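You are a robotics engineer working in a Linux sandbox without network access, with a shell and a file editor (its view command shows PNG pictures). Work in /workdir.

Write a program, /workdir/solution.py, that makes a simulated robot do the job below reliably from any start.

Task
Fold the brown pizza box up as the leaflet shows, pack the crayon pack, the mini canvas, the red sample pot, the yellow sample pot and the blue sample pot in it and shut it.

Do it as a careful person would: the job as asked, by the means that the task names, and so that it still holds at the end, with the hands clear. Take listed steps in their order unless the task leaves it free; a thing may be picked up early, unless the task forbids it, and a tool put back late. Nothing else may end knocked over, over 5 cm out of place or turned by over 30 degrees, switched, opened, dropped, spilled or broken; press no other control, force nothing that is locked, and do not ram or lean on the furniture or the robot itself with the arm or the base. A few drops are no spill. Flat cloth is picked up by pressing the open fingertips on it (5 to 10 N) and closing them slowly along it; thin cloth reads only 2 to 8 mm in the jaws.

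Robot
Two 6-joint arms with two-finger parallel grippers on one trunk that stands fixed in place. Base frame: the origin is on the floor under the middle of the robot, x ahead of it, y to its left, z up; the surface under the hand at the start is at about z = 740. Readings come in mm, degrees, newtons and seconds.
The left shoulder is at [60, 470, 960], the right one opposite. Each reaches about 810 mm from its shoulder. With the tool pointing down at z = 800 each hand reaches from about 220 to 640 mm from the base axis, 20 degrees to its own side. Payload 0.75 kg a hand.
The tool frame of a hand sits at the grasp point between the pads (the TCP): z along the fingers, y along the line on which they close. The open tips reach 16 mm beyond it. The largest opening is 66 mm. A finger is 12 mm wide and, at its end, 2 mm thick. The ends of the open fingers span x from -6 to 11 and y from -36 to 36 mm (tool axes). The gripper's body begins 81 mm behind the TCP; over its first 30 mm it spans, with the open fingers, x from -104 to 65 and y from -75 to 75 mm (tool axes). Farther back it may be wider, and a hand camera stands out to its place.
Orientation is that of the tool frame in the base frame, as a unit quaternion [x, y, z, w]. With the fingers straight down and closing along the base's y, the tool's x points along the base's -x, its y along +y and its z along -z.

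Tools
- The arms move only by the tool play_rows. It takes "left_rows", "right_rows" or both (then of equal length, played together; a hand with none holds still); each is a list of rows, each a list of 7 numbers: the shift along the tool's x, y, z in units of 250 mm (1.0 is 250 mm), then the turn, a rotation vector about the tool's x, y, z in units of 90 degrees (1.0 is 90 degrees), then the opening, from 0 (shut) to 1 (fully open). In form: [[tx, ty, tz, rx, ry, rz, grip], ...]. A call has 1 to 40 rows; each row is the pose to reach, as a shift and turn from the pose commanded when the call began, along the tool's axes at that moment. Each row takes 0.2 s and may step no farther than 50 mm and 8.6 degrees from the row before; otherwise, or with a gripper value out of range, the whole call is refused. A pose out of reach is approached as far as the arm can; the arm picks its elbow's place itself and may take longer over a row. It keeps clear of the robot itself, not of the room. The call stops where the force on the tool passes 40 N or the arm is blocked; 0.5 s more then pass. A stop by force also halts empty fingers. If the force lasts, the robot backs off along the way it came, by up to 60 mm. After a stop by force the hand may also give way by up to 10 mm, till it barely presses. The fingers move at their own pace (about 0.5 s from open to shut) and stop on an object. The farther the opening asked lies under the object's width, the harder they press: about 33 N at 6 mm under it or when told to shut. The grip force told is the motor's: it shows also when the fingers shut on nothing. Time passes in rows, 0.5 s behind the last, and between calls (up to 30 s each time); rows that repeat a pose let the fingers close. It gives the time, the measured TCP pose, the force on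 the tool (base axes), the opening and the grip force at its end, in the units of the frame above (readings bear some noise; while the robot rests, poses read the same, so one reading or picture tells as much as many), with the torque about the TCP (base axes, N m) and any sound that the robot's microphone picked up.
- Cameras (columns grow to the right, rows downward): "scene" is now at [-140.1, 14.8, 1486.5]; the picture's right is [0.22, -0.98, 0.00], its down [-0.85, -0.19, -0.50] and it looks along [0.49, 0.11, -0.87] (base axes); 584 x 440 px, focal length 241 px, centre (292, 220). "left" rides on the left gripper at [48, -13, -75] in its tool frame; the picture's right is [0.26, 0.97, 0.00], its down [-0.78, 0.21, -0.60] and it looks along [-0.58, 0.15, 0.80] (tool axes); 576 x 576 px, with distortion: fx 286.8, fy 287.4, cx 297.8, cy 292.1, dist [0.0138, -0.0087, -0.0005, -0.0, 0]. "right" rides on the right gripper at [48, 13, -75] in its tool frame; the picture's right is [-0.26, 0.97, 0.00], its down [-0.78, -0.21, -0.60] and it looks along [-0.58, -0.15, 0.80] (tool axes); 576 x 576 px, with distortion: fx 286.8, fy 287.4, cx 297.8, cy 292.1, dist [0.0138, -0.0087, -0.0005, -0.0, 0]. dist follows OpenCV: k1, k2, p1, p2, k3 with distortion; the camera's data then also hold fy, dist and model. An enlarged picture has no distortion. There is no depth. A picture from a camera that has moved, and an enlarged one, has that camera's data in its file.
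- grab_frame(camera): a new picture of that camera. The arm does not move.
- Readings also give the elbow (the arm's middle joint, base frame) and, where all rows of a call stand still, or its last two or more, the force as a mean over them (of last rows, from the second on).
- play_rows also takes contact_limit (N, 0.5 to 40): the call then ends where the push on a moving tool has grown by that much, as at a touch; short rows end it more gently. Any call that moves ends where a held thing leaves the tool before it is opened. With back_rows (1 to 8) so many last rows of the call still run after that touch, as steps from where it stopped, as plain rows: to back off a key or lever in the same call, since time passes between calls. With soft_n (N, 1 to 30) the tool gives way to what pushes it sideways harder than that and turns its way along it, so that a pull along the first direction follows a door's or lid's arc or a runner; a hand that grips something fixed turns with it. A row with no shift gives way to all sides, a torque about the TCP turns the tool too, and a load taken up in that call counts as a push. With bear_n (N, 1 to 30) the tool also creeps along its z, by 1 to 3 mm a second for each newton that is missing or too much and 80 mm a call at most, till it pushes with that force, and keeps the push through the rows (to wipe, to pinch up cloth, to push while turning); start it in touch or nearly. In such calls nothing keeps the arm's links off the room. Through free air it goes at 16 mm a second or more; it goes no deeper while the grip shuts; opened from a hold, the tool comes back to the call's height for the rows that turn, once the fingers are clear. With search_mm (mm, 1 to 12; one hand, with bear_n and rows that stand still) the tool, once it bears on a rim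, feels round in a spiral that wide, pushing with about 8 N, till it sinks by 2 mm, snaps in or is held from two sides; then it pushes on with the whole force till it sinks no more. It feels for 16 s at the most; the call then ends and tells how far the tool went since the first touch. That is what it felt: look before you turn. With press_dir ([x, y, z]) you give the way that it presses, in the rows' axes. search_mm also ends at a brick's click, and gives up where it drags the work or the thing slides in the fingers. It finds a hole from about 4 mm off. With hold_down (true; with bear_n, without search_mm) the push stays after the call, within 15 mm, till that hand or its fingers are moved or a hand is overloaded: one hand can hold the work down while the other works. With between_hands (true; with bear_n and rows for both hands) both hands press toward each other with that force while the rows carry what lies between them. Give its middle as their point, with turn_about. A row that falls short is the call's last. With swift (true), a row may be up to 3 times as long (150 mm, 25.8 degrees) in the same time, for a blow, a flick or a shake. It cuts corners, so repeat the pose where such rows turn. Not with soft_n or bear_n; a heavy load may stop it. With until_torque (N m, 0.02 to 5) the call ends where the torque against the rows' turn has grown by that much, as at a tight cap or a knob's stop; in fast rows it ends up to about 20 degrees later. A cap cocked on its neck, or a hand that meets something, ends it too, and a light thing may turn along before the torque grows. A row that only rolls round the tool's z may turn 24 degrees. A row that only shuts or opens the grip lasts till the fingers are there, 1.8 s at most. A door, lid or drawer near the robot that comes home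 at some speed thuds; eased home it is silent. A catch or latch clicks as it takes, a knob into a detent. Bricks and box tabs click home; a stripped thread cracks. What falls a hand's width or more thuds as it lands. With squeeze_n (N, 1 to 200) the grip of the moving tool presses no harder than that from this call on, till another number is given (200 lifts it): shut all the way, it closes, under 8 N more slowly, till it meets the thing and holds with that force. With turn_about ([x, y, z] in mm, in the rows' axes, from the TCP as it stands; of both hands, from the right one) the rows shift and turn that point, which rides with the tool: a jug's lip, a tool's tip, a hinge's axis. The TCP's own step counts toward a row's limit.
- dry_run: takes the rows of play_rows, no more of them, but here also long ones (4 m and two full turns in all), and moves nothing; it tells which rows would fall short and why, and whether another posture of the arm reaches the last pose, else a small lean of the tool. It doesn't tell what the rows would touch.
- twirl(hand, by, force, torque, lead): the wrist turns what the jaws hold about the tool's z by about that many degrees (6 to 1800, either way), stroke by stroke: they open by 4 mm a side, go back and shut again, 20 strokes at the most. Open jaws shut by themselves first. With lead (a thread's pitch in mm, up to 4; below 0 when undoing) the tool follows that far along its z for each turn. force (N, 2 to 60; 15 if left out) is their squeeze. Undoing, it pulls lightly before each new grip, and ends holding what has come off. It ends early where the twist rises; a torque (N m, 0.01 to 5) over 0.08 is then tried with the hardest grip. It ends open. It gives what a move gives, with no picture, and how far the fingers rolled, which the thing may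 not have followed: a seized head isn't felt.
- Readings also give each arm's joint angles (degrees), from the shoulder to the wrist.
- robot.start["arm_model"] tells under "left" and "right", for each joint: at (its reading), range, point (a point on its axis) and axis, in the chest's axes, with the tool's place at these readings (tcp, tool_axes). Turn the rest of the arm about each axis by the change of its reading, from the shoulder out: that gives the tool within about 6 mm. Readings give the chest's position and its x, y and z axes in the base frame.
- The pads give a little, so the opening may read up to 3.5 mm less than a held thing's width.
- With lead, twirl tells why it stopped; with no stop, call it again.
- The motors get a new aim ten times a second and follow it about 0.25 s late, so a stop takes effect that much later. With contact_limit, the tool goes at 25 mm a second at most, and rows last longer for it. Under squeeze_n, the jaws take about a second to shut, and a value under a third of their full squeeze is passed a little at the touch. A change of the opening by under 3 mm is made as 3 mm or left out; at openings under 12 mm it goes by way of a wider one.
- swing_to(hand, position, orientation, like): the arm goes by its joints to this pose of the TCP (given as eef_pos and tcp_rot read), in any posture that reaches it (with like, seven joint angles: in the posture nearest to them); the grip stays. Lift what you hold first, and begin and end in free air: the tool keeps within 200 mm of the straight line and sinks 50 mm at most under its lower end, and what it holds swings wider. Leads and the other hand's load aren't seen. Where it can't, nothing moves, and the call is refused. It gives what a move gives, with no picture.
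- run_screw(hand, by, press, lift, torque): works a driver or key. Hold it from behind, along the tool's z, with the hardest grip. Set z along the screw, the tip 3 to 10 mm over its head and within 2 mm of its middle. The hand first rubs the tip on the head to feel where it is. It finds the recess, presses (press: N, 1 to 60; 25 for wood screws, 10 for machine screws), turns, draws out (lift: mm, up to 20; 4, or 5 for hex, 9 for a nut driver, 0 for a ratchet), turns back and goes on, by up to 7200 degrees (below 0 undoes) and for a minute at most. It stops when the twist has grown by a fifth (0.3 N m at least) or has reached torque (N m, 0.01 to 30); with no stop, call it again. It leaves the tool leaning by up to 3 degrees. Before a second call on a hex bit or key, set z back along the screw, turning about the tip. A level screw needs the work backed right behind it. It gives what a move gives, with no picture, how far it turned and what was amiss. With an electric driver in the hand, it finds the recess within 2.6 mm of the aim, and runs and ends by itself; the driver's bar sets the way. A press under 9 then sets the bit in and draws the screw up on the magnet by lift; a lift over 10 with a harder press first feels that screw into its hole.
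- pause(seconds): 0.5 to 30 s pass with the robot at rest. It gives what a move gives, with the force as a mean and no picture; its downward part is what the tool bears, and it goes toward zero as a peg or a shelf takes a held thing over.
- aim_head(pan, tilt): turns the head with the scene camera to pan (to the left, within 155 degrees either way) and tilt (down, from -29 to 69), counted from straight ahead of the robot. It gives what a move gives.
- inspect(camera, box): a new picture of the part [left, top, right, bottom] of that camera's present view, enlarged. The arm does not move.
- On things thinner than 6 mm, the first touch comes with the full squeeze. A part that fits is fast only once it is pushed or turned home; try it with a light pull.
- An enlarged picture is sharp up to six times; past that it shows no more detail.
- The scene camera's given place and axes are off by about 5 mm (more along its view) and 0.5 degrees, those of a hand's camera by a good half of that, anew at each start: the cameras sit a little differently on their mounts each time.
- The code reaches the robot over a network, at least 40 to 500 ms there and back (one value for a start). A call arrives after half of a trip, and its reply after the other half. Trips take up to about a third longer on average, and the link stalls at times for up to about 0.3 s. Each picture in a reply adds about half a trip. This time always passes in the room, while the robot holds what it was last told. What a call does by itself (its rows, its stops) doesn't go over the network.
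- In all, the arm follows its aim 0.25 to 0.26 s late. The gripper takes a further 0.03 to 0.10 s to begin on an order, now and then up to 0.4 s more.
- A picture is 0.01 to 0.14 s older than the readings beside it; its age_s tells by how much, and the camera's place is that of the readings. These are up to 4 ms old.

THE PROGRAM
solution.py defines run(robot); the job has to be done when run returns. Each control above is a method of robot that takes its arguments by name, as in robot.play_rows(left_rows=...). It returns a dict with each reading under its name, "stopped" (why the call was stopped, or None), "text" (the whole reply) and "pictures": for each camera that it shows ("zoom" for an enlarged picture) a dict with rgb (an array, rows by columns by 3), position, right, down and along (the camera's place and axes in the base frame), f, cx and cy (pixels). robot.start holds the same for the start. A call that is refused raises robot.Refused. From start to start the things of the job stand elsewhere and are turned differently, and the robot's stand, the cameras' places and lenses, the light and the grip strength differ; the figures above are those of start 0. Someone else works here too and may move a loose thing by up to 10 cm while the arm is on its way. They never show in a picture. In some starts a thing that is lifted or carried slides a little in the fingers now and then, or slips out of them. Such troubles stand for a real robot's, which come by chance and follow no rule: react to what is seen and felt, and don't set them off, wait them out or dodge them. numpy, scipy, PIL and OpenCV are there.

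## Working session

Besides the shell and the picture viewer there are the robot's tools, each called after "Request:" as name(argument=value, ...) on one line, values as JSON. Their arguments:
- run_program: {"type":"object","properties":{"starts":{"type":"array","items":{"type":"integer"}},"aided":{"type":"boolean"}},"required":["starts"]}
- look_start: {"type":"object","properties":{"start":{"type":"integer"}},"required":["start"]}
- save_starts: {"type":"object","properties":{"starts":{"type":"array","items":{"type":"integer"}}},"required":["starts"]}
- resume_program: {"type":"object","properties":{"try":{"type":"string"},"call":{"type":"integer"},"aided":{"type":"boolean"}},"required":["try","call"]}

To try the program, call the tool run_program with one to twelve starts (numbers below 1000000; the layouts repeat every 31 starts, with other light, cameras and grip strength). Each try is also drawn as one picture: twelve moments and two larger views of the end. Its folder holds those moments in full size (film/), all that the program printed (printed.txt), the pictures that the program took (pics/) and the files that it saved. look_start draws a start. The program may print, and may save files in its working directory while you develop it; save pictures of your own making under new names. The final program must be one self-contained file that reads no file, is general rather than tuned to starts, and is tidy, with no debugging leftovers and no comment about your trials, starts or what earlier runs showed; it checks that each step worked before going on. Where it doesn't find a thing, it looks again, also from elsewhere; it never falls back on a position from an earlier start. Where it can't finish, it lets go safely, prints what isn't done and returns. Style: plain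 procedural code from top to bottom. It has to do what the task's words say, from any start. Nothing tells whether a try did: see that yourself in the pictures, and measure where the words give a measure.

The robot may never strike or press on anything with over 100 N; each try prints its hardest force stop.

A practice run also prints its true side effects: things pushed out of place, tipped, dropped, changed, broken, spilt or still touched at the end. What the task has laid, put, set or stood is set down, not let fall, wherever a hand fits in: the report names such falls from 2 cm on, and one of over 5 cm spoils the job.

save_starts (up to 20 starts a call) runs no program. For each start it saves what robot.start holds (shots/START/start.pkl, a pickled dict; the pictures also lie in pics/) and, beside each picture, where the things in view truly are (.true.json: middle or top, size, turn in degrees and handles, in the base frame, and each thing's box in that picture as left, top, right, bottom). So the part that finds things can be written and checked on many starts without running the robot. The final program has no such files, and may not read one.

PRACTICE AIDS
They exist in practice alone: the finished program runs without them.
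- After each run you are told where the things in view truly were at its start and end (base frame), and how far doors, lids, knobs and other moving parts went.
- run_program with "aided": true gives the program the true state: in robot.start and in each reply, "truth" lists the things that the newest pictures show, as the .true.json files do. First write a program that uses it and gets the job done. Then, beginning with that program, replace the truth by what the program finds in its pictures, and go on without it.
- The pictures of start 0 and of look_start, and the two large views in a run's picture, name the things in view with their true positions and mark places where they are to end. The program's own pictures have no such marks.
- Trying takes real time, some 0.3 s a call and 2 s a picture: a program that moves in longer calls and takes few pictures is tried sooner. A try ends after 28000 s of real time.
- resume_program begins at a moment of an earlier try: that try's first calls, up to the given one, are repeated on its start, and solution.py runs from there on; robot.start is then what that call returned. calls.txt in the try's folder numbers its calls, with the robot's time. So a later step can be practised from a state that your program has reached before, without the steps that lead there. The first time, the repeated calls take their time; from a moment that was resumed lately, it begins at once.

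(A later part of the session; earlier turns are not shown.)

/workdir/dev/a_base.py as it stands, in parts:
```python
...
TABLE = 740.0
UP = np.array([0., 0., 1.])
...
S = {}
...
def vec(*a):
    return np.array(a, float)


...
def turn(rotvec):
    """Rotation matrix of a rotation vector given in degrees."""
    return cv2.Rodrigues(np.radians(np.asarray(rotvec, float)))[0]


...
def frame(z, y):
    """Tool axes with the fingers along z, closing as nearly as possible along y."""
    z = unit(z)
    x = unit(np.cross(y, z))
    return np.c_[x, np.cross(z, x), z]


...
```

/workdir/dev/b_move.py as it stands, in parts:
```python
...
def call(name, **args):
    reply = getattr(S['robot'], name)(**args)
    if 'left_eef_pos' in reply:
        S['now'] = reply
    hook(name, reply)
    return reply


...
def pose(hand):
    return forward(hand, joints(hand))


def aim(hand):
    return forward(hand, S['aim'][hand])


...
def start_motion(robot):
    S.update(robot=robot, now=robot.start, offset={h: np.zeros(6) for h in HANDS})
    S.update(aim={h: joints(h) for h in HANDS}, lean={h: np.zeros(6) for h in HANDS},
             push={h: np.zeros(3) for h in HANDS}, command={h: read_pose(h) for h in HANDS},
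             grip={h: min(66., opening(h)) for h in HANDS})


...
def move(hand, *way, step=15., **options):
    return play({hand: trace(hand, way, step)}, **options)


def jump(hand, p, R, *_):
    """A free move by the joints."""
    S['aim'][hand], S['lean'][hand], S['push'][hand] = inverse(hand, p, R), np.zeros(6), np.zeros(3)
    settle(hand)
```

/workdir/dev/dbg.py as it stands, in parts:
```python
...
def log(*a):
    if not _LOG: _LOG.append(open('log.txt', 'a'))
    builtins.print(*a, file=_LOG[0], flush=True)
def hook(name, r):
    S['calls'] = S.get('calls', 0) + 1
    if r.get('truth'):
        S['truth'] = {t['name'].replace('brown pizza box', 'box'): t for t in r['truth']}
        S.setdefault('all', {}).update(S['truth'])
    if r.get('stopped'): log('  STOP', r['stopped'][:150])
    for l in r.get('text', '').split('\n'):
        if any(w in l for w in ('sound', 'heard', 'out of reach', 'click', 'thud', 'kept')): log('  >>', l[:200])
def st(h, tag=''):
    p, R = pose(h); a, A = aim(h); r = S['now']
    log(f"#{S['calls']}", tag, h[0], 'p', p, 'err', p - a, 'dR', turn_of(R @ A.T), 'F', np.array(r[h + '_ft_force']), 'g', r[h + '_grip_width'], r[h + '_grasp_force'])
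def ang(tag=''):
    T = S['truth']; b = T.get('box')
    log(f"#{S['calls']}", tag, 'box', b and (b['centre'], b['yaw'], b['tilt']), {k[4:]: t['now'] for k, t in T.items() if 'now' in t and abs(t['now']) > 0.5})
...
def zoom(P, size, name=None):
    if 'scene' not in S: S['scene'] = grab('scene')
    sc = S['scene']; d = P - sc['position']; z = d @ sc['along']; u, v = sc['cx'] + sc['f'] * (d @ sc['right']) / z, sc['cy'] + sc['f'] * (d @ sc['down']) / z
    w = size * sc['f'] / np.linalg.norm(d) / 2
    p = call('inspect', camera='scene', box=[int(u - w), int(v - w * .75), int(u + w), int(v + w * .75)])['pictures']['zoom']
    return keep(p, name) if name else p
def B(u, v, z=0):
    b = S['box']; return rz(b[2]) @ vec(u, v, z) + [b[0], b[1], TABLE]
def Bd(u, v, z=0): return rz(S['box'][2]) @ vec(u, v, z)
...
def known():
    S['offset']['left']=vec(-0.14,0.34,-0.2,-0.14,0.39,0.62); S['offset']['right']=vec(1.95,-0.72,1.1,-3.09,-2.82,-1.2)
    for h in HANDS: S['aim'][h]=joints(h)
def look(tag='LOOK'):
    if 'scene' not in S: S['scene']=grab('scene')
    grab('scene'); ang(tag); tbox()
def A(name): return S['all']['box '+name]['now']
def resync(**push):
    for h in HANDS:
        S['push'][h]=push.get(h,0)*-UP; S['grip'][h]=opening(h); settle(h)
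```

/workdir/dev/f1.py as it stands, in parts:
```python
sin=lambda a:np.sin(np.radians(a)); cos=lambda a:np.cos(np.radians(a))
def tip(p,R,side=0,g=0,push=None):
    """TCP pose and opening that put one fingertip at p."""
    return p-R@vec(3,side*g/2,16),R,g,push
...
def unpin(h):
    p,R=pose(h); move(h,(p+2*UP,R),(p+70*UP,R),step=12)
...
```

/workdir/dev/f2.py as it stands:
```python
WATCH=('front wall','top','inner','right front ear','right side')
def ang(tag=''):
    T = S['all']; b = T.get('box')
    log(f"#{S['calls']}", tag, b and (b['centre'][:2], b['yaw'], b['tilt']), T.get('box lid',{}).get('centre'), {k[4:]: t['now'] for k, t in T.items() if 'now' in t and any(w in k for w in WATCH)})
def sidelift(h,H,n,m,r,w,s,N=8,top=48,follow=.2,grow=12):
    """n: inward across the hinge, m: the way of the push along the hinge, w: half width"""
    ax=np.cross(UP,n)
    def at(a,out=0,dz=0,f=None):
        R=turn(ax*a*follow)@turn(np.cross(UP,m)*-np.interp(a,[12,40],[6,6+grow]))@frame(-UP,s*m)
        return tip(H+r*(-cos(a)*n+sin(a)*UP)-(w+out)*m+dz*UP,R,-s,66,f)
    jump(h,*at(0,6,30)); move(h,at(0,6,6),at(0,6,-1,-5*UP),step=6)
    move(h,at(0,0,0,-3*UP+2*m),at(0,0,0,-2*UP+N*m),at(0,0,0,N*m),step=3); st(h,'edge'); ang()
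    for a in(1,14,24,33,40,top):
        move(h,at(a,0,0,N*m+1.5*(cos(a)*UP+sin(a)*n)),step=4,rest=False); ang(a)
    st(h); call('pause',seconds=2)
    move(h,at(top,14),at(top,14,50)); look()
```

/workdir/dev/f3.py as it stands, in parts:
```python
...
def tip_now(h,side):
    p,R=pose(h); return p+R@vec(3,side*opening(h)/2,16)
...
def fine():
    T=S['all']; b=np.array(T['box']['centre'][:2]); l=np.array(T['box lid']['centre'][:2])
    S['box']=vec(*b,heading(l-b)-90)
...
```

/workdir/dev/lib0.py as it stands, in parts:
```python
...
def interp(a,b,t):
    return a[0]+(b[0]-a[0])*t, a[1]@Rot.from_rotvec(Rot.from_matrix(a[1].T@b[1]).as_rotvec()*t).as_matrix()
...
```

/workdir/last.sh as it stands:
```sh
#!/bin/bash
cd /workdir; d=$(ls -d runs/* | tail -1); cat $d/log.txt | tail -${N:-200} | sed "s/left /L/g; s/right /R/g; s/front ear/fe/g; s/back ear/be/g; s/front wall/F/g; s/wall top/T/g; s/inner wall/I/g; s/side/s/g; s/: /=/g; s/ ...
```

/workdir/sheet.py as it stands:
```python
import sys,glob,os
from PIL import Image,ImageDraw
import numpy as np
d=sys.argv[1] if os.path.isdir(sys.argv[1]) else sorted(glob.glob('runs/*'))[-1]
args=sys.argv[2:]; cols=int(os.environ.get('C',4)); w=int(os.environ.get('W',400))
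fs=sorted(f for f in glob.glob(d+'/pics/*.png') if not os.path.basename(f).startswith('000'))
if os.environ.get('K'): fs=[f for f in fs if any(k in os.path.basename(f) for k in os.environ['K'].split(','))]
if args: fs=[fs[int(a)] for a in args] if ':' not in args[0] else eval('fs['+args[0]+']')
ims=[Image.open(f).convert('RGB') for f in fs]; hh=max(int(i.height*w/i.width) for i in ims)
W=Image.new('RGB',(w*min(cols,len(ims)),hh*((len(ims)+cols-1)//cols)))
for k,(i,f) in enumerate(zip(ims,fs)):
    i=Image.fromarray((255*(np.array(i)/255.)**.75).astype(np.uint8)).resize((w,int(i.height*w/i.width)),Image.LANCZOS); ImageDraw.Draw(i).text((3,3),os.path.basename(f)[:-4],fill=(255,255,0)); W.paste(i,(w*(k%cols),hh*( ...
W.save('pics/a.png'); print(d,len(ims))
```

```bash
cd /workdir; cat > dev/f4.py <<'EOF'
def crease(h,H,n,s,z=12,hold=2):
    R0=frame(-UP,s*n)
    def at(x,z,f=None): return tip(H+x*n+z*UP,R0,-s,66,f)
    jump(h,*at(-35,80)); move(h,at(-35,30),at(0,30),at(20,24),at(30,16,-3*UP),at(33,z,-3*UP),step=7); call('pause',seconds=hold); ang('flat'); st(h)
    move(h,at(20,28),at(-25,32),at(-28,80),step=10); look()
def shut():
    h='right'; R=frame(-UP,Bd(0,1))
    jump(h,*tip(B(0,-92.2,110),R,0,40)); move(h,tip(B(0,-92.2,70),R,0,40),tip(B(0,-92.2,26),R,0,40)); move(h,tip(B(0,-92.2,26),R,0,0),squeeze_n=200); move(h,tip(B(0,-92.2,26),R,0,0,-10*UP)); look(); fine()
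    h='left'; H=B(0,94.6); n=Bd(0,-1); ax=np.cross(UP,n); m=Bd(1,0)
    R0=turn(ax*-28)@turn(np.cross(UP,m)*(A('left lid wing')-90)*.7)@frame(-UP,-m); off=87.5+15*cos(A('left lid wing'))
    def held(a,g,up=0): 
        Q=turn(ax*a); return tip(H+Q@(-170*n-off*m+15*UP-up*R0[:,2]),Q@R0,0,g)
    jump(h,*held(0,50,80)); move(h,held(0,50,50),held(0,50)); move(h,held(0,0))
    move(h,*[held(a,0) for a in(10,20,30,40,50,60,70)]); call('pause',seconds=2); ang('up')
    move(h,*[held(a,0) for a in(60,50,40,30,24)]); move(h,held(24,50)); move(h,held(24,50,50)); ang('let go')
    R0=frame(-UP,-m)
    def at(x,z,t,f=None): return tip(H+x*n+z*UP,turn(ax*-t)@R0,0,0,f)
    def back(a): return at(-205*cos(a)-5*sin(a),205*sin(a)-5*cos(a),48)
    def lid(a,t,f=None): return at(150*sin(a)-5*cos(a),53+150*cos(a)+5*sin(a),t,f)
    jump(h,*at(-280,170,48)); move(h,at(-280,20,48),at(-205,20,48),back(20),back(30)); ang('under')
    p,R=aim('right'); move(h,back(50),back(70),back(86)); call('pause',seconds=2); move(h,back(70),back(55),back(38),step=10); ang('set')
    move('right',(p,R,40)); move('right',(p+70*UP,R,40),(p+70*UP-70*Bd(0,1),R,0))
    R=frame(sin(35)*Bd(0,1)-cos(35)*UP,Bd(1,0)); move('right',tip(B(0,-130,80),R,0,66),tip(B(0,-115,25),R,0,66),tip(B(0,-101,25),R,0,66))
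    move(h,back(55),back(70),back(86),lid(15,45)); zoom(B(0,0,50),400)
    for a in (30,38,45,52,60,70,80,86):
        move(h,lid(a,np.interp(a,[30,80],[45,25])),step=8); ang(a)
        if a in(38,52,70): zoom(B(0,0,50),300)
    move(h,at(160,49,25,-5*UP+n),step=5); ang('press'); st(h); call('pause',seconds=5)
    p,R=pose(h); move(h,(p+20*UP,R),step=5); ang('up'); move(h,(p+120*UP,R)); look(); zoom(B(0,0,50),300)
    for k in range(3): call('pause',seconds=20); ang('later')
EOF
cat > dev/e23.py <<'EOF'
WATCH=('lid','back wall')
def run(robot):
    start_motion(robot); hook('',robot.start); known(); resync(right=22); look(); fine()
    unpin('right'); look(); fine(); shut()
EOF
./mk.sh dev/a_base.py dev/b_move.py dev/dbg.py dev/f1.py dev/f2.py dev/f3.py dev/f4.py dev/e23.py
```

```text
(no output)
```

Request:
resume_program(try="runs/050_start1", call=448, aided=true)

```text
start 1: the program ran to its end; ended at 1004 s after 49 calls; force stops 0; side effects: kit box front is still touched; kit box flap is still touched; picture: runs/062_start1/film.png
truly, at the start (base frame, mm): brown pizza box middle [380.0, 59.0, 741.0], turned -8.0 degrees; crayon pack middle [418.0, -220.0, 748.0], turned -6.0 degrees; brown pizza box inside top [380.0, 60.0, 742.0], turned -8.0 degrees; mini canvas middle [317.0, -277.0, 748.0], turned -21.0 degrees; red sample pot middle [566.0, -125.0, 749.0], turned -114.0 degrees; yellow sample pot middle [537.0, -236.0, 749.0], turned -144.0 degrees; blue sample pot middle [608.0, -263.0, 749.0], turned -45.0 degrees; brown pizza box front wall middle [362.0, -61.0, 741.0], turned to -0.0 degrees (shut 90.0, open 0.0); brown pizza box left side middle [264.0, 76.0, 741.0], turned to -0.0 degrees (shut 90.0, open 0.0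); brown pizza box wall top middle [358.0, -89.0, 741.0], turned to -0.0 degrees (shut 90.0, open 0.0); brown pizza box left front ear middle [246.0, -44.0, 741.0], turned to -0.0 degrees (shut 90.0, open 0.0); brown pizza box right side middle [495.0, 42.0, 741.0], turned to 0.0 degrees (shut 90.0, open 0.0); brown pizza box inner wall middle [354.0, -116.0, 741.0], turned to -0.0 degrees (shut 90.0, open 0.0); brown pizza box back wall middle [397.0, 178.0, 741.0], turned to -0.0 degrees (shut 90.0, open 0.0); brown pizza box right front ear middle [477.0, -78.0, 741.0], turned to -0.0 degrees (shut 90.0, open 0.0); brown pizza box left back ear middle [282.0, 195.0, 741.0], turned to 0.0 degrees (shut 90.0, open 0.0)
truly, at the end (base frame, mm): brown pizza box middle [366.0, -23.0, 741.0], turned -12.0 degrees; crayon pack middle [418.0, -220.0, 748.0], turned -6.0 degrees; brown pizza box inside top [366.0, -21.0, 742.0], turned -12.0 degrees; mini canvas middle [317.0, -277.0, 748.0], turned -21.0 degrees; red sample pot middle [566.0, -125.0, 749.0], turned -114.0 degrees; yellow sample pot middle [537.0, -236.0, 749.0], turned -144.0 degrees; blue sample pot middle [608.0, -263.0, 749.0], turned -45.0 degrees; brown pizza box front wall middle [346.0, -115.0, 767.0], turned to 89.5 degrees (shut 90.0, open 0.0); brown pizza box inner wall middle [347.0, -110.0, 768.0], turned to 97.2 degrees (shut 90.0, open 0.0); brown pizza box wall top middle [346.0, -113.0, 793.0], turned to 81.9 degrees (shut 90.0, open 0.0); brown pizza box left front ear middle [285.0, -99.0, 767.0], turned to 89.9 degrees (shut 90.0, open 0.0); brown pizza box lid flap middle [346.0, -116.0, 857.0], turned to -1.4 degrees (shut 90.0, open 0.0); brown pizza box lid middle [368.0, -11.0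, 821.0], turned to 76.2 degrees (shut 90.0, open 0.0); brown pizza box left side middle [276.0, -3.0, 767.0], turned to 88.9 degrees (shut 90.0, open 0.0); brown pizza box right side middle [455.0, -42.0, 767.0], turned to 88.9 degrees (shut 90.0, open 0.0); brown pizza box left lid wing middle [262.0, 8.0, 819.0], turned to 8.8 degrees (shut 90.0, open 0.0)
truly, parts that move: brown pizza box front wall turns from 90 (shut) to 0 (open) degrees: -0 at the start, -0 to 90.5 on the way, 89.5 at the end; brown pizza box left side turns from 90 (shut) to 0 (open) degrees: -0 at the start, -0 to 89.4 on the way, 88.9 at the end; brown pizza box wall top turns from 90 (shut) to 0 (open) degrees: -0 at the start, -0 to 91.9 on the way, 81.9 at the end; brown pizza box left front ear turns from 90 (shut) to 0 (open) degrees: -0 at the start, -0 to 90.6 on the way, 89.9 at the end; brown pizza box right side turns from 90 (shut) to 0 (open) degrees: 0 at the start, 0 to 89.4 on the way, 88.9 at the end; brown pizza box inner wall turns from 90 (shut) to 0 (open) degrees: -0 at the start, -0 to 104.1 on the way, 97.2 at the end; brown pizza box back wall turns from 90 (shut) to 0 (open) degrees: -0 at the start, -0.4 to 93.7 on the way, 87.5 at the end; brown pizza box right front ear turns from 90 (shut) to 0 (open) degrees: -0 at the start, -0 to -0 on the way, -0 at the end
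```

```bash
cd /workdir; K=zoom C=3 W=500 ./last.sh | cut -c1-250
```

```text
#5 LOOK ([360, -29.0], -12, 0) [410, 204, 741.0] {back wall=-0.1, lid flap=99.7, lid=0.2, Rlid wing=63.5, Llid wing=68.9}
#7 LOOK ([360, -29.0], -12, 0) [410, 203, 741.0] {back wall=-0.1, lid flap=99.7, lid=0.1, Rlid wing=63.5, Llid wing=68.9}
#12 LOOK ([360, -26.0], -12, 0) [411, 206, 741.0] {back wall=-0, lid flap=99.6, lid=0, Rlid wing=63.5, Llid wing=68.9}
#17 up ([360, -27.0], -12, 0) [391, 120, 873.0] {back wall=62.8, lid flap=99.6, lid=6.6, Rlid wing=63.5, Llid wing=75.3}
#20 let go ([360, -27.0], -12, 0) [408, 199, 782.0] {back wall=18, lid flap=99.6, lid=-1.8, Rlid wing=63.5, Llid wing=68.9}
#22 under ([360, -27.0], -12, 0) [404, 182, 820.0] {back wall=32.9, lid flap=99.6, lid=1.3, Rlid wing=63.5, Llid wing=68.9}
#25 set ([360, -27.0], -12, 0) [402, 172, 834.0] {back wall=39.4, lid flap=99.6, lid=1.2, Rlid wing=63.5, Llid wing=68.8}
#31 30 ([360, -17.0], -12, 12) [366, 12, 907.0] {back wall=90.5, lid flap=99.5, lid=21.7, Rlid wing=63.4, Llid wing=68.8}
#32 38 ([358, -16.0], -12, 13) [361, -2, 899.0] {back wall=90.5, lid flap=99.5, lid=31.9, Rlid wing=63.4, Llid wing=68.8}
#34 45 ([360, -17.0], -12, 15) [361, -14, 895.0] {back wall=90.5, lid flap=99.5, lid=38, Rlid wing=63.4, Llid wing=67.9}
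#35 52 ([363, -19.0], -13, 19) [361, -26, 899.0] {back wall=90.8, lid flap=99.5, lid=39.1, Rlid wing=62.8, Llid wing=64.2}
#37 60 ([364, -22.0], -14, 24) [359, -42, 901.0] {back wall=91.3, lid flap=99.5, lid=41.2, Rlid wing=56.8, Llid wing=57.2}
#38 70 ([368, -27.0], -14, 27) [361, -55, 898.0] {back wall=92.3, lid flap=100.1, lid=44.4, Rlid wing=44.7, Llid wing=44.8}
#40 80 ([365, -32.0], -13, 0) [366, -29, 814.0] {back wall=93.7, lid flap=-47.5, lid=72.6, Rlid wing=7.2, Llid wing=7.2}
#41 86 ([365, -31.0], -13, 0) [365, -29, 805.0] {back wall=93.5, lid flap=-60.9, lid=78.9, Rlid wing=-0, Llid wing=-0.1}
#42 press ([365, -30.0], -13, 0) [365, -29, 794.0] {back wall=93.5, lid flap=-47.5, lid=86.1, Rlid wing=-10, Llid wing=-10.1}
#42 l p [352.1 -79.7 809.5] err [4.1 0.9 7.2] dR [-0.5 -0.4 0.2] F [1.5 2.2 6.1] g 0.0 25.7
#44 up ([365, -28.0], -13, 0) [366, -24, 807.0] {back wall=90.8, lid flap=-9, lid=80.1, Rlid wing=1.9, Llid wing=1.9}
#46 LOOK ([365, -27.0], -13, 0) [367, -18, 818.0] {back wall=87.5, lid flap=-1.4, lid=76.2, Rlid wing=8.2, Llid wing=8.8}
#48 later ([366, -24.0], -12, 0) [368, -13, 820.0] {back wall=87.5, lid flap=-1.4, lid=76.2, Rlid wing=8.2, Llid wing=8.8}
#49 later ([366, -23.0], -12, 0) [368, -12, 821.0] {back wall=87.5, lid flap=-1.4, lid=76.2, Rlid wing=8.3, Llid wing=8.8}
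#50 later ([366, -23.0], -12, 0) [368, -11, 821.0] {back wall=87.5, lid flap=-1.4, lid=76.2, Rlid wing=8.3, Llid wing=8.8}
runs/062_start1 6
497 1004.3 s pause
```

View /workdir/pics/a.png

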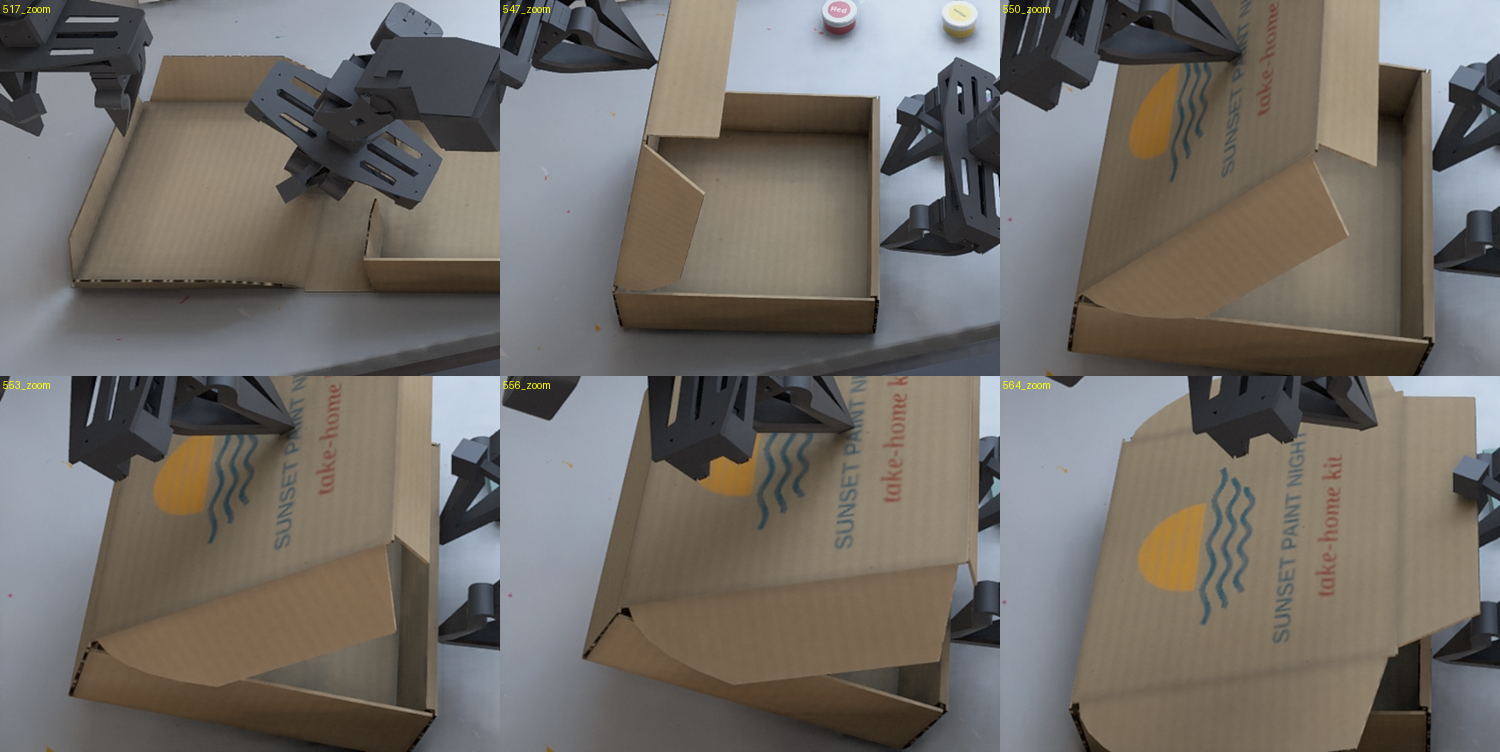

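```bash
cd /workdir; cat > dev/e22.py <<'EOF'
WATCH=('lid','back wall')
def run(robot):
    start_motion(robot); hook('',robot.start); known(); S['grip']['left']=0
    resync(left=3); look()
    S['box']=vec(360,-23,-12.0)
    h='left'; n=Bd(0,-1); ax=np.cross(UP,n); m=Bd(1,0)
    R0=frame(-UP,-m)
    def H(): return vec(*S['all']['box front wall']['centre'][:2],TABLE)-189*n
    def at(x,z,t,f=None): return tip(H()+x*n+z*UP,turn(ax*-t)@R0,0,0,f)
    def state():
        T=S['all']; l=T['box lid']; f=T['box lid flap']; return f"{tip_now(h,0)[2]-TABLE:.1f}:{l['now']}/{f['centre'][2]-700:.0f}"
    def held(): return S['all']['box lid flap']['centre'][2]<775
    for k in range(8):
        move(h,at(165,60,25),at(168,49,25,-5*UP+n),step=5); L=[state()]
        p,R=pose(h); move(h,(p,R),step=4); L.append(state())
        for z in(1,2,3,4,5,6,8,11,25):
            move(h,(p+z*UP,R),step=6,rest=False); L.append(state())
        log(*L,'HELD' if held() else '')
        if held() and not S.get('w'):
            S['w']=1
            for i in range(3): call('pause',seconds=30); log('  later',state())
        for j in range(4):
            if not held(): break
            move(h,at(165,60,25),at(168,49,25,-12*UP+n),step=5); p,R=pose(h); move(h,(p+25*UP,R),step=25); log('  fast',state())
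    log(S['all']['box lid'],S['all']['box lid flap'])
EOF
./mk.sh dev/a_base.py dev/b_move.py dev/dbg.py dev/f1.py dev/f2.py dev/f3.py dev/e22.py
```

```text
(no output)
```

Request:
resume_program(try="runs/055_start1", call=521, aided=true)

```text
start 1: the program ran to its end; ended at 1179 s after 107 calls; force stops 0; side effects: kit box front is still touched; kit box lid is still touched; picture: runs/063_start1/film.png
truly, at the start (base frame, mm): brown pizza box middle [380.0, 59.0, 741.0], turned -8.0 degrees; crayon pack middle [418.0, -220.0, 748.0], turned -6.0 degrees; brown pizza box inside top [380.0, 60.0, 742.0], turned -8.0 degrees; mini canvas middle [317.0, -277.0, 748.0], turned -21.0 degrees; red sample pot middle [566.0, -125.0, 749.0], turned -114.0 degrees; yellow sample pot middle [537.0, -236.0, 749.0], turned -144.0 degrees; blue sample pot middle [608.0, -263.0, 749.0], turned -45.0 degrees; brown pizza box front wall middle [362.0, -61.0, 741.0], turned to -0.0 degrees (shut 90.0, open 0.0); brown pizza box left side middle [264.0, 76.0, 741.0], turned to -0.0 degrees (shut 90.0, open 0.0); brown pizza box wall top middle [358.0, -89.0, 741.0], turned to -0.0 degrees (shut 90.0, open 0.0); brown pizza box left front ear middle [246.0, -44.0, 741.0], turned to -0.0 degrees (shut 90.0, open 0.0); brown pizza box right side middle [495.0, 42.0, 741.0], turned to 0.0 degrees (shut 90.0, open 0.0); brown pizza box inner wall middle [354.0, -116.0, 741.0], turned to -0.0 degrees (shut 90.0, open 0.0); brown pizza box back wall middle [397.0, 178.0, 741.0], turned to -0.0 degrees (shut 90.0, open 0.0); brown pizza box right front ear middle [477.0, -78.0, 741.0], turned to -0.0 degrees (shut 90.0, open 0.0); brown pizza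 box left back ear middle [282.0, 195.0, 741.0], turned to 0.0 degrees (shut 90.0, open 0.0)
truly, at the end (base frame, mm): brown pizza box middle [358.0, -22.0, 741.0], turned -12.0 degrees; crayon pack middle [418.0, -220.0, 748.0], turned -6.0 degrees; mini canvas middle [317.0, -277.0, 748.0], turned -21.0 degrees; red sample pot middle [566.0, -125.0, 749.0], turned -114.0 degrees; yellow sample pot middle [537.0, -236.0, 749.0], turned -144.0 degrees; blue sample pot middle [608.0, -263.0, 749.0], turned -45.0 degrees; brown pizza box front wall middle [338.0, -115.0, 767.0], turned to 89.5 degrees (shut 90.0, open 0.0); brown pizza box wall top middle [338.0, -112.0, 793.0], turned to 91.0 degrees (shut 90.0, open 0.0); brown pizza box inner wall middle [339.0, -110.0, 767.0], turned to 88.2 degrees (shut 90.0, open 0.0); brown pizza box lid flap middle [341.0, -103.0, 792.0], turned to 99.3 degrees (shut 90.0, open 0.0); brown pizza box lid middle [359.0, -15.0, 804.0], turned to 86.0 degrees (shut 90.0, open 0.0); brown pizza box right lid wing middle [444.0, -40.0, 783.0], turned to 87.9 degrees (shut 90.0, open 0.0); brown pizza box left lid wing middle [272.0, -3.0, 783.0], turned to 89.3 degrees (shut 90.0, open 0.0); brown pizza box right side middle [447.0, -41.0, 767.0], turned to 89.5 degrees (shut 90.0, open 0.0); brown pizza box left side middle [268.0, -3.0, 767.0], turned to 89.5 degrees (shut 90.0, open 0.0); box leaflet middle [730.0, 80.0, 873.0], turned -90.0 degrees
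truly, parts that move: brown pizza box front wall turns from 90 (shut) to 0 (open) degrees: -0 at the start, -0 to 90.3 on the way, 89.5 at the end; brown pizza box left side turns from 90 (shut) to 0 (open) degrees: -0 at the start, -0 to 89.5 on the way, 89.5 at the end; brown pizza box wall top turns from 90 (shut) to 0 (open) degrees: -0 at the start, -0 to 91.2 on the way, 91 at the end; brown pizza box left front ear turns from 90 (shut) to 0 (open) degrees: -0 at the start, -0 to -0 on the way, -0 at the end; brown pizza box right side turns from 90 (shut) to 0 (open) degrees: 0 at the start, 0 to 89.5 on the way, 89.5 at the end; brown pizza box inner wall turns from 90 (shut) to 0 (open) degrees: -0 at the start, -0 to 88.2 on the way, 88.2 at the end; brown pizza box back wall turns from 90 (shut) to 0 (open) degrees: -0 at the start, -0 to -0 on the way, -0 at the end; brown pizza box right front ear turns from 90 (shut) to 0 (open) degrees: -0 at the start, -0 to -0 on the way, -0 at the end
```

```bash
cd /workdir; K=zoom C=3 W=500 ./last.sh | cut -c1-650
```

```text
#5 LOOK None [360, -20, 793.0] {lid flap=99.4, lid=89.6, Llid wing=89.4, Rlid wing=88.0}
48.5:91.7/64 49.2:91.4/66 48.5:91.7/65 52.2:91.6/66 52.2:91.6/66 54.4:91.6/66 54.9:91.6/66 55.9:91.6/66 58.0:91.6/66 62.1:91.6/66 74.7:91.6/66 HELD
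 later 86.2:82.5/104
 later 90.6:81.1/109
 later 92.9:80.4/111
48.0:91.9/64 47.7:91.9/65 48.5:92.0/65 49.4:91.9/65 51.0:91.9/65 51.3:91.9/65 52.9:91.9/65 54.3:91.9/65 55.7:91.9/65 59.2:91.9/65 73.7:91.9/65 HELD
 fast 73.3:86.2/91
48.0:92.2/64 49.1:92.2/65 48.5:92.4/65 49.6:92.4/65 50.0:92.4/65 54.2:92.4/65 57.5:92.4/65 59.2:92.4/65 61.4:92.4/65 64.3:92.4/65 73.4:92.4/65 HELD
 fast 74.0:92.4/65
 fast 77.0:85.0/96
48.8:92.1/64 49.0:92.1/65 48.6:92.2/65 55.1:90.7/72 55.4:90.7/73 56.8:90.4/74 59.0:90.3/75 59.8:90.1/77 59.5:90.2/77 60.5:90.0/79 74.4:86.0/92 
47.6:92.0/64 47.6:91.9/64 49.0:91.9/65 49.4:92.0/65 52.1:92.0/65 53.6:92.0/65 54.5:92.0/65 57.1:92.0/65 57.5:92.0/65 60.0:92.0/65 74.8:92.0/65 HELD
 fast 73.2:86.2/91
48.0:91.8/64 48.3:91.8/64 48.7:91.8/65 48.8:91.8/65 51.9:91.7/67 52.3:91.7/67 53.2:91.7/67 56.4:91.7/67 57.2:91.7/67 64.2:91.7/67 74.1:91.7/67 HELD
 fast 73.0:92.1/65
 fast 71.8:86.6/90
48.2:93.0/64 52.2:92.3/68 51.6:92.3/68 52.9:91.9/70 52.8:91.9/70 53.3:91.9/70 55.5:91.5/72 56.3:91.5/73 57.2:91.4/74 61.3:89.9/79 73.3:86.2/91 
47.6:91.8/64 48.3:91.6/65 49.7:91.6/66 49.7:91.6/66 51.8:91.3/68 53.6:91.3/69 54.8:91.3/69 56.9:90.5/74 57.9:90.5/74 60.8:90.0/78 74.0:86.0/92 
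{name=brown pizza box lid, centre=[359, -15, 804.0], moves=turns, axis=[0.98, -0.21, 0.0], pivot=[378, 73, 793.0], now=86, shut_open=[90, 0.0]} {name=brown pizza box lid flap, centre=[341, -103, 792.0], handles=[[341, -102, 777.0]], moves=turns, axis=[0.98, -0.21, 0.0], pivot=[340, -104, 814.0], now=99.3, shut_open=[90, 0.0]}
628 1179.2 s play_rows
```

```bash
cd /workdir; cat > dev/e22.py <<'EOF'
WATCH=('lid','back wall')
def run(robot):
    start_motion(robot); hook('',robot.start); known(); S['grip']['left']=0
    resync(left=3); look()
    S['box']=vec(360,-23,-12.0)
    h='left'; n=Bd(0,-1); ax=np.cross(UP,n); m=Bd(1,0)
    R0=frame(-UP,-m)
    def H(): return vec(*S['all']['box front wall']['centre'][:2],TABLE)-189*n
    def at(x,z,t,f=None): return tip(H()+x*n+z*UP,turn(ax*-t)@R0,0,0,f)
    def state():
        T=S['all']; l=T['box lid']; f=T['box lid flap']; return f"{l['now']}/{f['centre'][2]-700:.0f}"
    def held(): return S['all']['box lid flap']['centre'][2]<775
    p,R=aim('right'); move('right',(p+20*n,R),(p+40*n+100*UP,R))
    for k,hold in enumerate((0,0,0,30)):
        for j in range(5):
            move(h,at(165,60,25),at(168,49,25,-5*UP+n),step=5)
            if hold: call('pause',seconds=hold)
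            p,R=pose(h); move(h,(p,R),step=4); move(h,(p+5*UP,R),step=3); move(h,(p+25*UP,R)); log('try',state())
            if held(): break
        move(h,at(150,190,25)); L=[state()]
        for i in range(14):
            call('pause',seconds=5); L.append(state())
        log(*L)
EOF
./mk.sh dev/a_base.py dev/b_move.py dev/dbg.py dev/f1.py dev/f2.py dev/f3.py dev/e22.py
```

```text
(no output)
```

Request:
resume_program(try="runs/055_start1", call=521, aided=true)

```text
start 1: the program ran to its end; ended at 1373 s after 82 calls; force stops 0; side effects: none; picture: runs/064_start1/film.png
truly, at the start (base frame, mm): brown pizza box middle [380.0, 59.0, 741.0], turned -8.0 degrees; crayon pack middle [418.0, -220.0, 748.0], turned -6.0 degrees; brown pizza box inside top [380.0, 60.0, 742.0], turned -8.0 degrees; mini canvas middle [317.0, -277.0, 748.0], turned -21.0 degrees; red sample pot middle [566.0, -125.0, 749.0], turned -114.0 degrees; yellow sample pot middle [537.0, -236.0, 749.0], turned -144.0 degrees; blue sample pot middle [608.0, -263.0, 749.0], turned -45.0 degrees; brown pizza box front wall middle [362.0, -61.0, 741.0], turned to -0.0 degrees (shut 90.0, open 0.0); brown pizza box left side middle [264.0, 76.0, 741.0], turned to -0.0 degrees (shut 90.0, open 0.0); brown pizza box wall top middle [358.0, -89.0, 741.0], turned to -0.0 degrees (shut 90.0, open 0.0); brown pizza box left front ear middle [246.0, -44.0, 741.0], turned to -0.0 degrees (shut 90.0, open 0.0); brown pizza box right side middle [495.0, 42.0, 741.0], turned to 0.0 degrees (shut 90.0, open 0.0); brown pizza box inner wall middle [354.0, -116.0, 741.0], turned to -0.0 degrees (shut 90.0, open 0.0); brown pizza box back wall middle [397.0, 178.0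, 741.0], turned to -0.0 degrees (shut 90.0, open 0.0); brown pizza box right front ear middle [477.0, -78.0, 741.0], turned to -0.0 degrees (shut 90.0, open 0.0); brown pizza box left back ear middle [282.0, 195.0, 741.0], turned to 0.0 degrees (shut 90.0, open 0.0)
truly, at the end (base frame, mm): crayon pack middle [418.0, -220.0, 748.0], turned -6.0 degrees; brown pizza box inside top [358.0, -37.0, 742.0], turned -11.0 degrees; mini canvas middle [317.0, -277.0, 748.0], turned -21.0 degrees; red sample pot middle [566.0, -125.0, 749.0], turned -114.0 degrees; yellow sample pot middle [537.0, -236.0, 749.0], turned -144.0 degrees; blue sample pot middle [608.0, -263.0, 749.0], turned -45.0 degrees; brown pizza box wall top middle [340.0, -129.0, 793.0], turned to 91.1 degrees (shut 90.0, open 0.0); brown pizza box front wall middle [340.0, -132.0, 767.0], turned to 89.5 degrees (shut 90.0, open 0.0); brown pizza box lid flap middle [342.0, -120.0, 765.0], turned to 99.3 degrees (shut 90.0, open 0.0); brown pizza box lid middle [359.0, -35.0, 790.0], turned to 92.2 degrees (shut 90.0, open 0.0); brown pizza box left lid wing middle [272.0, -21.0, 769.0], turned to 89.4 degrees (shut 90.0, open 0.0); brown pizza box right lid wing middle [445.0, -55.0, 769.0], turned to 88.1 degrees (shut 90.0, open 0.0); brown pizza box left side middle [269.0, -21.0, 767.0], turned to 89.4 degrees (shut 90.0, open 0.0); brown pizza box right side middle [448.0, -57.0, 767.0], turned to 89.4 degrees (shut 90.0, open 0.0); box leaflet middle [730.0, 80.0, 873.0], turned -90.0 degrees
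truly, parts that move: brown pizza box front wall turns from 90 (shut) to 0 (open) degrees: -0 at the start, -0 to 89.5 on the way, 89.5 at the end; brown pizza box left side turns from 90 (shut) to 0 (open) degrees: -0 at the start, -0 to 89.4 on the way, 89.4 at the end; brown pizza box wall top turns from 90 (shut) to 0 (open) degrees: -0 at the start, -0 to 91.2 on the way, 91.1 at the end; brown pizza box left front ear turns from 90 (shut) to 0 (open) degrees: -0 at the start, -0 to -0 on the way, -0 at the end; brown pizza box right side turns from 90 (shut) to 0 (open) degrees: 0 at the start, 0 to 89.4 on the way, 89.4 at the end; brown pizza box inner wall turns from 90 (shut) to 0 (open) degrees: -0 at the start, -0 to 88.1 on the way, 88.1 at the end; brown pizza box back wall turns from 90 (shut) to 0 (open) degrees: -0 at the start, -0 to -0 on the way, -0 at the end; brown pizza box right front ear turns from 90 (shut) to 0 (open) degrees: -0 at the start, -0 to -0 on the way, -0 at the end
```

```bash
cd /workdir; K=zoom C=3 W=500 ./last.sh | cut -c1-650
```

```text
#5 LOOK None [360, -20, 793.0] {lid flap=99.4, lid=89.5, Llid wing=89.4, Rlid wing=88.0}
try 90.3/70
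90.3/70 90.3/70 90.3/70 90.3/70 90.3/70 90.3/70 90.3/70 90.3/70 90.3/70 90.3/70 90.3/70 90.3/70 90.3/70 90.3/70 90.3/70
try 90.5/70
90.5/70 90.5/70 90.5/70 90.5/70 90.5/70 90.5/70 90.5/70 90.5/70 90.5/70 90.5/70 90.5/70 90.5/70 90.5/70 90.5/70 90.5/70
try 91.5/66
91.5/66 91.5/66 91.5/66 91.5/66 91.5/66 91.5/66 91.5/66 91.5/66 91.5/66 91.5/66 91.5/66 91.5/66 91.5/66 91.5/66 91.5/66
try 92.2/65
92.2/65 92.2/65 92.2/65 92.2/65 92.2/65 92.2/65 92.2/65 92.2/65 92.2/65 92.2/65 92.2/65 92.2/65 92.2/65 92.2/65 92.2/65
603 1372.8 s pause
```

```bash
cd /workdir; cat > dev/e22.py <<'EOF'
WATCH=('lid','back wall')
def run(robot):
    start_motion(robot); hook('',robot.start); known(); S['grip']['left']=0
    resync(left=3); look()
    S['box']=vec(360,-23,-12.0)
    h='left'; n=Bd(0,-1); ax=np.cross(UP,n); m=Bd(1,0)
    R0=frame(-UP,-m)
    def H(): return vec(*S['all']['box front wall']['centre'][:2],TABLE)-189*n
    def at(x,z,t,f=None): return tip(H()+x*n+z*UP,turn(ax*-t)@R0,0,0,f)
    def state():
        T=S['all']; l=T['box lid']; f=T['box lid flap']; return f"{l['now']}/{f['centre'][2]-700:.0f}"
    p,R=aim('right'); move('right',(p+20*n,R),(p+40*n+100*UP,R))
    for z,step in((75,3),(65,3),(65,30),(58,3),(58,30),(54,3),(54,30),(49,30),(49,30),(49,30)):
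        move(h,at(165,z+10,25),at(165,z,25,-4*UP*(z<50)),step=6); call('pause',seconds=2); a=state()
        p,R=pose(h); move(h,(p+10*UP,R),step=step); move(h,at(150,190,25),step=25); b=state(); call('pause',seconds=3); log(z,step,a,b,state())
    p,R=aim('right'); move('right',tip(H()+215*n+25*UP,R,0,66),tip(H()+187*n+25*UP,R,0,66),step=8); log('touch',state()); call('pause',seconds=3); log(state())
    move('right',tip(H()+225*n+25*UP,R,0,66)); log('off',state())
EOF
./mk.sh dev/a_base.py dev/b_move.py dev/dbg.py dev/f1.py dev/f2.py dev/f3.py dev/e22.py
```

```text
(no output)
```

Request:
resume_program(try="runs/055_start1", call=521, aided=true)

```text
start 1: the program ran to its end; ended at 1140 s after 58 calls; force stops 0; side effects: none; picture: runs/065_start1/film.png
truly, at the start (base frame, mm): brown pizza box middle [380.0, 59.0, 741.0], turned -8.0 degrees; crayon pack middle [418.0, -220.0, 748.0], turned -6.0 degrees; brown pizza box inside top [380.0, 60.0, 742.0], turned -8.0 degrees; mini canvas middle [317.0, -277.0, 748.0], turned -21.0 degrees; red sample pot middle [566.0, -125.0, 749.0], turned -114.0 degrees; yellow sample pot middle [537.0, -236.0, 749.0], turned -144.0 degrees; blue sample pot middle [608.0, -263.0, 749.0], turned -45.0 degrees; brown pizza box front wall middle [362.0, -61.0, 741.0], turned to -0.0 degrees (shut 90.0, open 0.0); brown pizza box left side middle [264.0, 76.0, 741.0], turned to -0.0 degrees (shut 90.0, open 0.0); brown pizza box wall top middle [358.0, -89.0, 741.0], turned to -0.0 degrees (shut 90.0, open 0.0); brown pizza box left front ear middle [246.0, -44.0, 741.0], turned to -0.0 degrees (shut 90.0, open 0.0); brown pizza box right side middle [495.0, 42.0, 741.0], turned to 0.0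 degrees (shut 90.0, open 0.0); brown pizza box inner wall middle [354.0, -116.0, 741.0], turned to -0.0 degrees (shut 90.0, open 0.0); brown pizza box back wall middle [397.0, 178.0, 741.0], turned to -0.0 degrees (shut 90.0, open 0.0); brown pizza box right front ear middle [477.0, -78.0, 741.0], turned to -0.0 degrees (shut 90.0, open 0.0); brown pizza box left back ear middle [282.0, 195.0, 741.0], turned to 0.0 degrees (shut 90.0, open 0.0)
truly, at the end (base frame, mm): brown pizza box middle [360.0, -10.0, 741.0], turned -12.0 degrees; crayon pack middle [418.0, -220.0, 748.0], turned -6.0 degrees; mini canvas middle [317.0, -277.0, 748.0], turned -21.0 degrees; red sample pot middle [566.0, -125.0, 749.0], turned -114.0 degrees; yellow sample pot middle [537.0, -236.0, 749.0], turned -144.0 degrees; blue sample pot middle [608.0, -263.0, 749.0], turned -45.0 degrees; brown pizza box front wall middle [340.0, -103.0, 767.0], turned to 89.5 degrees (shut 90.0, open 0.0); brown pizza box wall top middle [340.0, -101.0, 793.0], turned to 91.1 degrees (shut 90.0, open 0.0); brown pizza box inner wall middle [341.0, -98.0, 767.0], turned to 88.1 degrees (shut 90.0, open 0.0); brown pizza box lid flap middle [345.0, -80.0, 852.0], turned to 99.3 degrees (shut 90.0, open 0.0); brown pizza box lid middle [363.0, 6.0, 833.0], turned to 68.4 degrees (shut 90.0, open 0.0); brown pizza box left side middle [270.0, 9.0, 767.0], turned to 89.5 degrees (shut 90.0, open 0.0); brown pizza box left lid wing middle [275.0, 12.0, 816.0], turned to 89.4 degrees (shut 90.0, open 0.0); brown pizza box right side middle [449.0, -29.0, 767.0], turned to 89.5 degrees (shut 90.0, open 0.0); brown pizza box right lid wing middle [447.0, -24.0, 816.0], turned to 87.6 degrees (shut 90.0,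 open 0.0); box leaflet middle [730.0, 80.0, 873.0], turned -90.0 degrees
truly, parts that move: brown pizza box front wall turns from 90 (shut) to 0 (open) degrees: -0 at the start, -0 to 89.5 on the way, 89.5 at the end; brown pizza box left side turns from 90 (shut) to 0 (open) degrees: -0 at the start, -0 to 89.5 on the way, 89.5 at the end; brown pizza box wall top turns from 90 (shut) to 0 (open) degrees: -0 at the start, -0 to 91.2 on the way, 91.1 at the end; brown pizza box left front ear turns from 90 (shut) to 0 (open) degrees: -0 at the start, -0 to -0 on the way, -0 at the end; brown pizza box right side turns from 90 (shut) to 0 (open) degrees: 0 at the start, 0 to 89.5 on the way, 89.5 at the end; brown pizza box inner wall turns from 90 (shut) to 0 (open) degrees: -0 at the start, -0 to 88.1 on the way, 88.1 at the end; brown pizza box back wall turns from 90 (shut) to 0 (open) degrees: -0 at the start, -0 to -0 on the way, -0 at the end; brown pizza box right front ear turns from 90 (shut) to 0 (open) degrees: -0 at the start, -0 to -0 on the way, -0 at the end
```

```bash
cd /workdir; K=zoom C=3 W=500 ./last.sh | cut -c1-650
```

```text
#5 LOOK None [360, -20, 793.0] {lid flap=99.4, lid=89.6, Llid wing=89.4, Rlid wing=88.0}
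75 3 85.0/95 64.7/164 64.7/164
65 3 88.8/83 65.0/163 65.0/163
65 30 88.3/84 65.0/163 65.0/163
58 3 90.8/74 67.0/157 67.0/157
58 30 91.1/75 67.5/155 67.5/155
54 3 91.6/70 91.6/70 91.6/70
54 30 91.6/70 91.6/70 91.6/70
49 30 93.2/64 69.4/148 69.4/148
49 30 92.9/65 92.9/65 92.9/65
49 30 92.8/64 92.9/65 92.9/65
touch 68.4/152
68.4/152
off 68.4/152
579 1139.7 s play_rows
```

```bash
cd /workdir; cat > dev/e22.py <<'EOF'
WATCH=('lid','back wall')
def run(robot):
    start_motion(robot); hook('',robot.start); known(); S['grip']['left']=0
    resync(left=3); look()
    S['box']=vec(360,-23,-12.0)
    h='left'; n=Bd(0,-1); ax=np.cross(UP,n); m=Bd(1,0)
    R0=frame(-UP,-m)
    def H(): return vec(*S['all']['box front wall']['centre'][:2],TABLE)-189*n
    def at(x,z,t,f=None): return tip(H()+x*n+z*UP,turn(ax*-t)@R0,0,0,f)
    def state():
        T=S['all']; l=T['box lid']; f=T['box lid flap']; return f"{l['now']}/{f['centre'][2]-700:.0f}"
    p,R=aim('right'); move('right',(p+20*n,R),(p+40*n+100*UP,R))
    for hold in(1,4):
        move(h,at(165,60,25),at(165,49,25,-6*UP),step=6)
        for i in range(hold): call('pause',seconds=30)
        a=state(); p,R=pose(h); move(h,(p,R),step=4); move(h,(p+5*UP,R),step=3); move(h,at(150,190,25),step=25); log(hold,a,state())
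        p,R=aim('right'); move('right',tip(H()+215*n+25*UP,R,0,66),tip(H()+198*n+25*UP,R,0,66),step=15); move('right',tip(H()+191*n+25*UP,R,0,66),step=1); log('touch',state(),S['all']['box front wall']['centre'])
        for i in range(4): call('pause',seconds=3); log(state())
        move('right',tip(H()+225*n+25*UP,R,0,66)); log('off',state())
EOF
./mk.sh dev/a_base.py dev/b_move.py dev/dbg.py dev/f1.py dev/f2.py dev/f3.py dev/e22.py
```

```text
(no output)
```

Request:
resume_program(try="runs/055_start1", call=521, aided=true)

```text
start 1: the program ran to its end; ended at 1192 s after 32 calls; force stops 0; side effects: none; picture: runs/066_start1/film.png
truly, at the start (base frame, mm): brown pizza box middle [380.0, 59.0, 741.0], turned -8.0 degrees; crayon pack middle [418.0, -220.0, 748.0], turned -6.0 degrees; brown pizza box inside top [380.0, 60.0, 742.0], turned -8.0 degrees; mini canvas middle [317.0, -277.0, 748.0], turned -21.0 degrees; red sample pot middle [566.0, -125.0, 749.0], turned -114.0 degrees; yellow sample pot middle [537.0, -236.0, 749.0], turned -144.0 degrees; blue sample pot middle [608.0, -263.0, 749.0], turned -45.0 degrees; brown pizza box front wall middle [362.0, -61.0, 741.0], turned to -0.0 degrees (shut 90.0, open 0.0); brown pizza box left side middle [264.0, 76.0, 741.0], turned to -0.0 degrees (shut 90.0, open 0.0); brown pizza box wall top middle [358.0, -89.0, 741.0], turned to -0.0 degrees (shut 90.0, open 0.0); brown pizza box left front ear middle [246.0, -44.0, 741.0], turned to -0.0 degrees (shut 90.0, open 0.0); brown pizza box right side middle [495.0, 42.0, 741.0], turned to 0.0 degrees (shut 90.0, open 0.0); brown pizza box inner wall middle [354.0, -116.0, 741.0], turned to -0.0 degrees (shut 90.0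, open 0.0); brown pizza box back wall middle [397.0, 178.0, 741.0], turned to -0.0 degrees (shut 90.0, open 0.0); brown pizza box right front ear middle [477.0, -78.0, 741.0], turned to -0.0 degrees (shut 90.0, open 0.0); brown pizza box left back ear middle [282.0, 195.0, 741.0], turned to 0.0 degrees (shut 90.0, open 0.0)
truly, at the end (base frame, mm): brown pizza box middle [367.0, 11.0, 741.0], turned -12.0 degrees; crayon pack middle [418.0, -220.0, 748.0], turned -6.0 degrees; mini canvas middle [317.0, -277.0, 748.0], turned -21.0 degrees; red sample pot middle [566.0, -125.0, 749.0], turned -114.0 degrees; yellow sample pot middle [537.0, -236.0, 749.0], turned -144.0 degrees; blue sample pot middle [608.0, -263.0, 749.0], turned -45.0 degrees; brown pizza box front wall middle [348.0, -82.0, 767.0], turned to 89.5 degrees (shut 90.0, open 0.0); brown pizza box wall top middle [349.0, -80.0, 793.0], turned to 91.4 degrees (shut 90.0, open 0.0); brown pizza box inner wall middle [349.0, -77.0, 767.0], turned to 87.8 degrees (shut 90.0, open 0.0); brown pizza box lid flap middle [353.0, -59.0, 853.0], turned to 99.1 degrees (shut 90.0, open 0.0); brown pizza box lid middle [371.0, 28.0, 834.0], turned to 68.0 degrees (shut 90.0, open 0.0); brown pizza box left side middle [278.0, 29.0, 767.0], turned to 89.3 degrees (shut 90.0, open 0.0); brown pizza box left lid wing middle [282.0, 33.0, 817.0], turned to 89.3 degrees (shut 90.0, open 0.0); brown pizza box right lid wing middle [455.0, -3.0, 817.0], turned to 87.5 degrees (shut 90.0, open 0.0); brown pizza box right side middle [457.0, -8.0, 767.0], turned to 89.3 degrees (shut 90.0, open 0.0); box leaflet middle [730.0, 80.0, 873.0], turned -90.0 degrees
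truly, parts that move: brown pizza box front wall turns from 90 (shut) to 0 (open) degrees: -0 at the start, -0 to 89.5 on the way, 89.5 at the end; brown pizza box left side turns from 90 (shut) to 0 (open) degrees: -0 at the start, -0 to 89.4 on the way, 89.3 at the end; brown pizza box wall top turns from 90 (shut) to 0 (open) degrees: -0 at the start, -0 to 91.4 on the way, 91.4 at the end; brown pizza box left front ear turns from 90 (shut) to 0 (open) degrees: -0 at the start, -0 to -0 on the way, -0 at the end; brown pizza box right side turns from 90 (shut) to 0 (open) degrees: 0 at the start, 0 to 89.4 on the way, 89.3 at the end; brown pizza box inner wall turns from 90 (shut) to 0 (open) degrees: -0 at the start, -0 to 88.1 on the way, 87.8 at the end; brown pizza box back wall turns from 90 (shut) to 0 (open) degrees: -0 at the start, -0 to -0 on the way, -0 at the end; brown pizza box right front ear turns from 90 (shut) to 0 (open) degrees: -0 at the start, -0 to -0 on the way, -0 at the end
```

```bash
cd /workdir; K=zoom C=3 W=500 ./last.sh | cut -c1-650
```

```text
#5 LOOK None [360, -20, 793.0] {lid flap=99.4, lid=89.5, Llid wing=89.4, Rlid wing=88.0}
1 91.8/64 68.5/152
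touch 68.2/152 [341, -113, 767.0]
67.9/154
67.6/155
67.2/156
67.0/157
off 67.0/157
4 93.1/69 93.1/69
touch 68.6/151 [348, -84, 767.0]
68.5/152
68.3/152
68.1/153
68.0/153
off 68.0/153
553 1191.5 s play_rows
```

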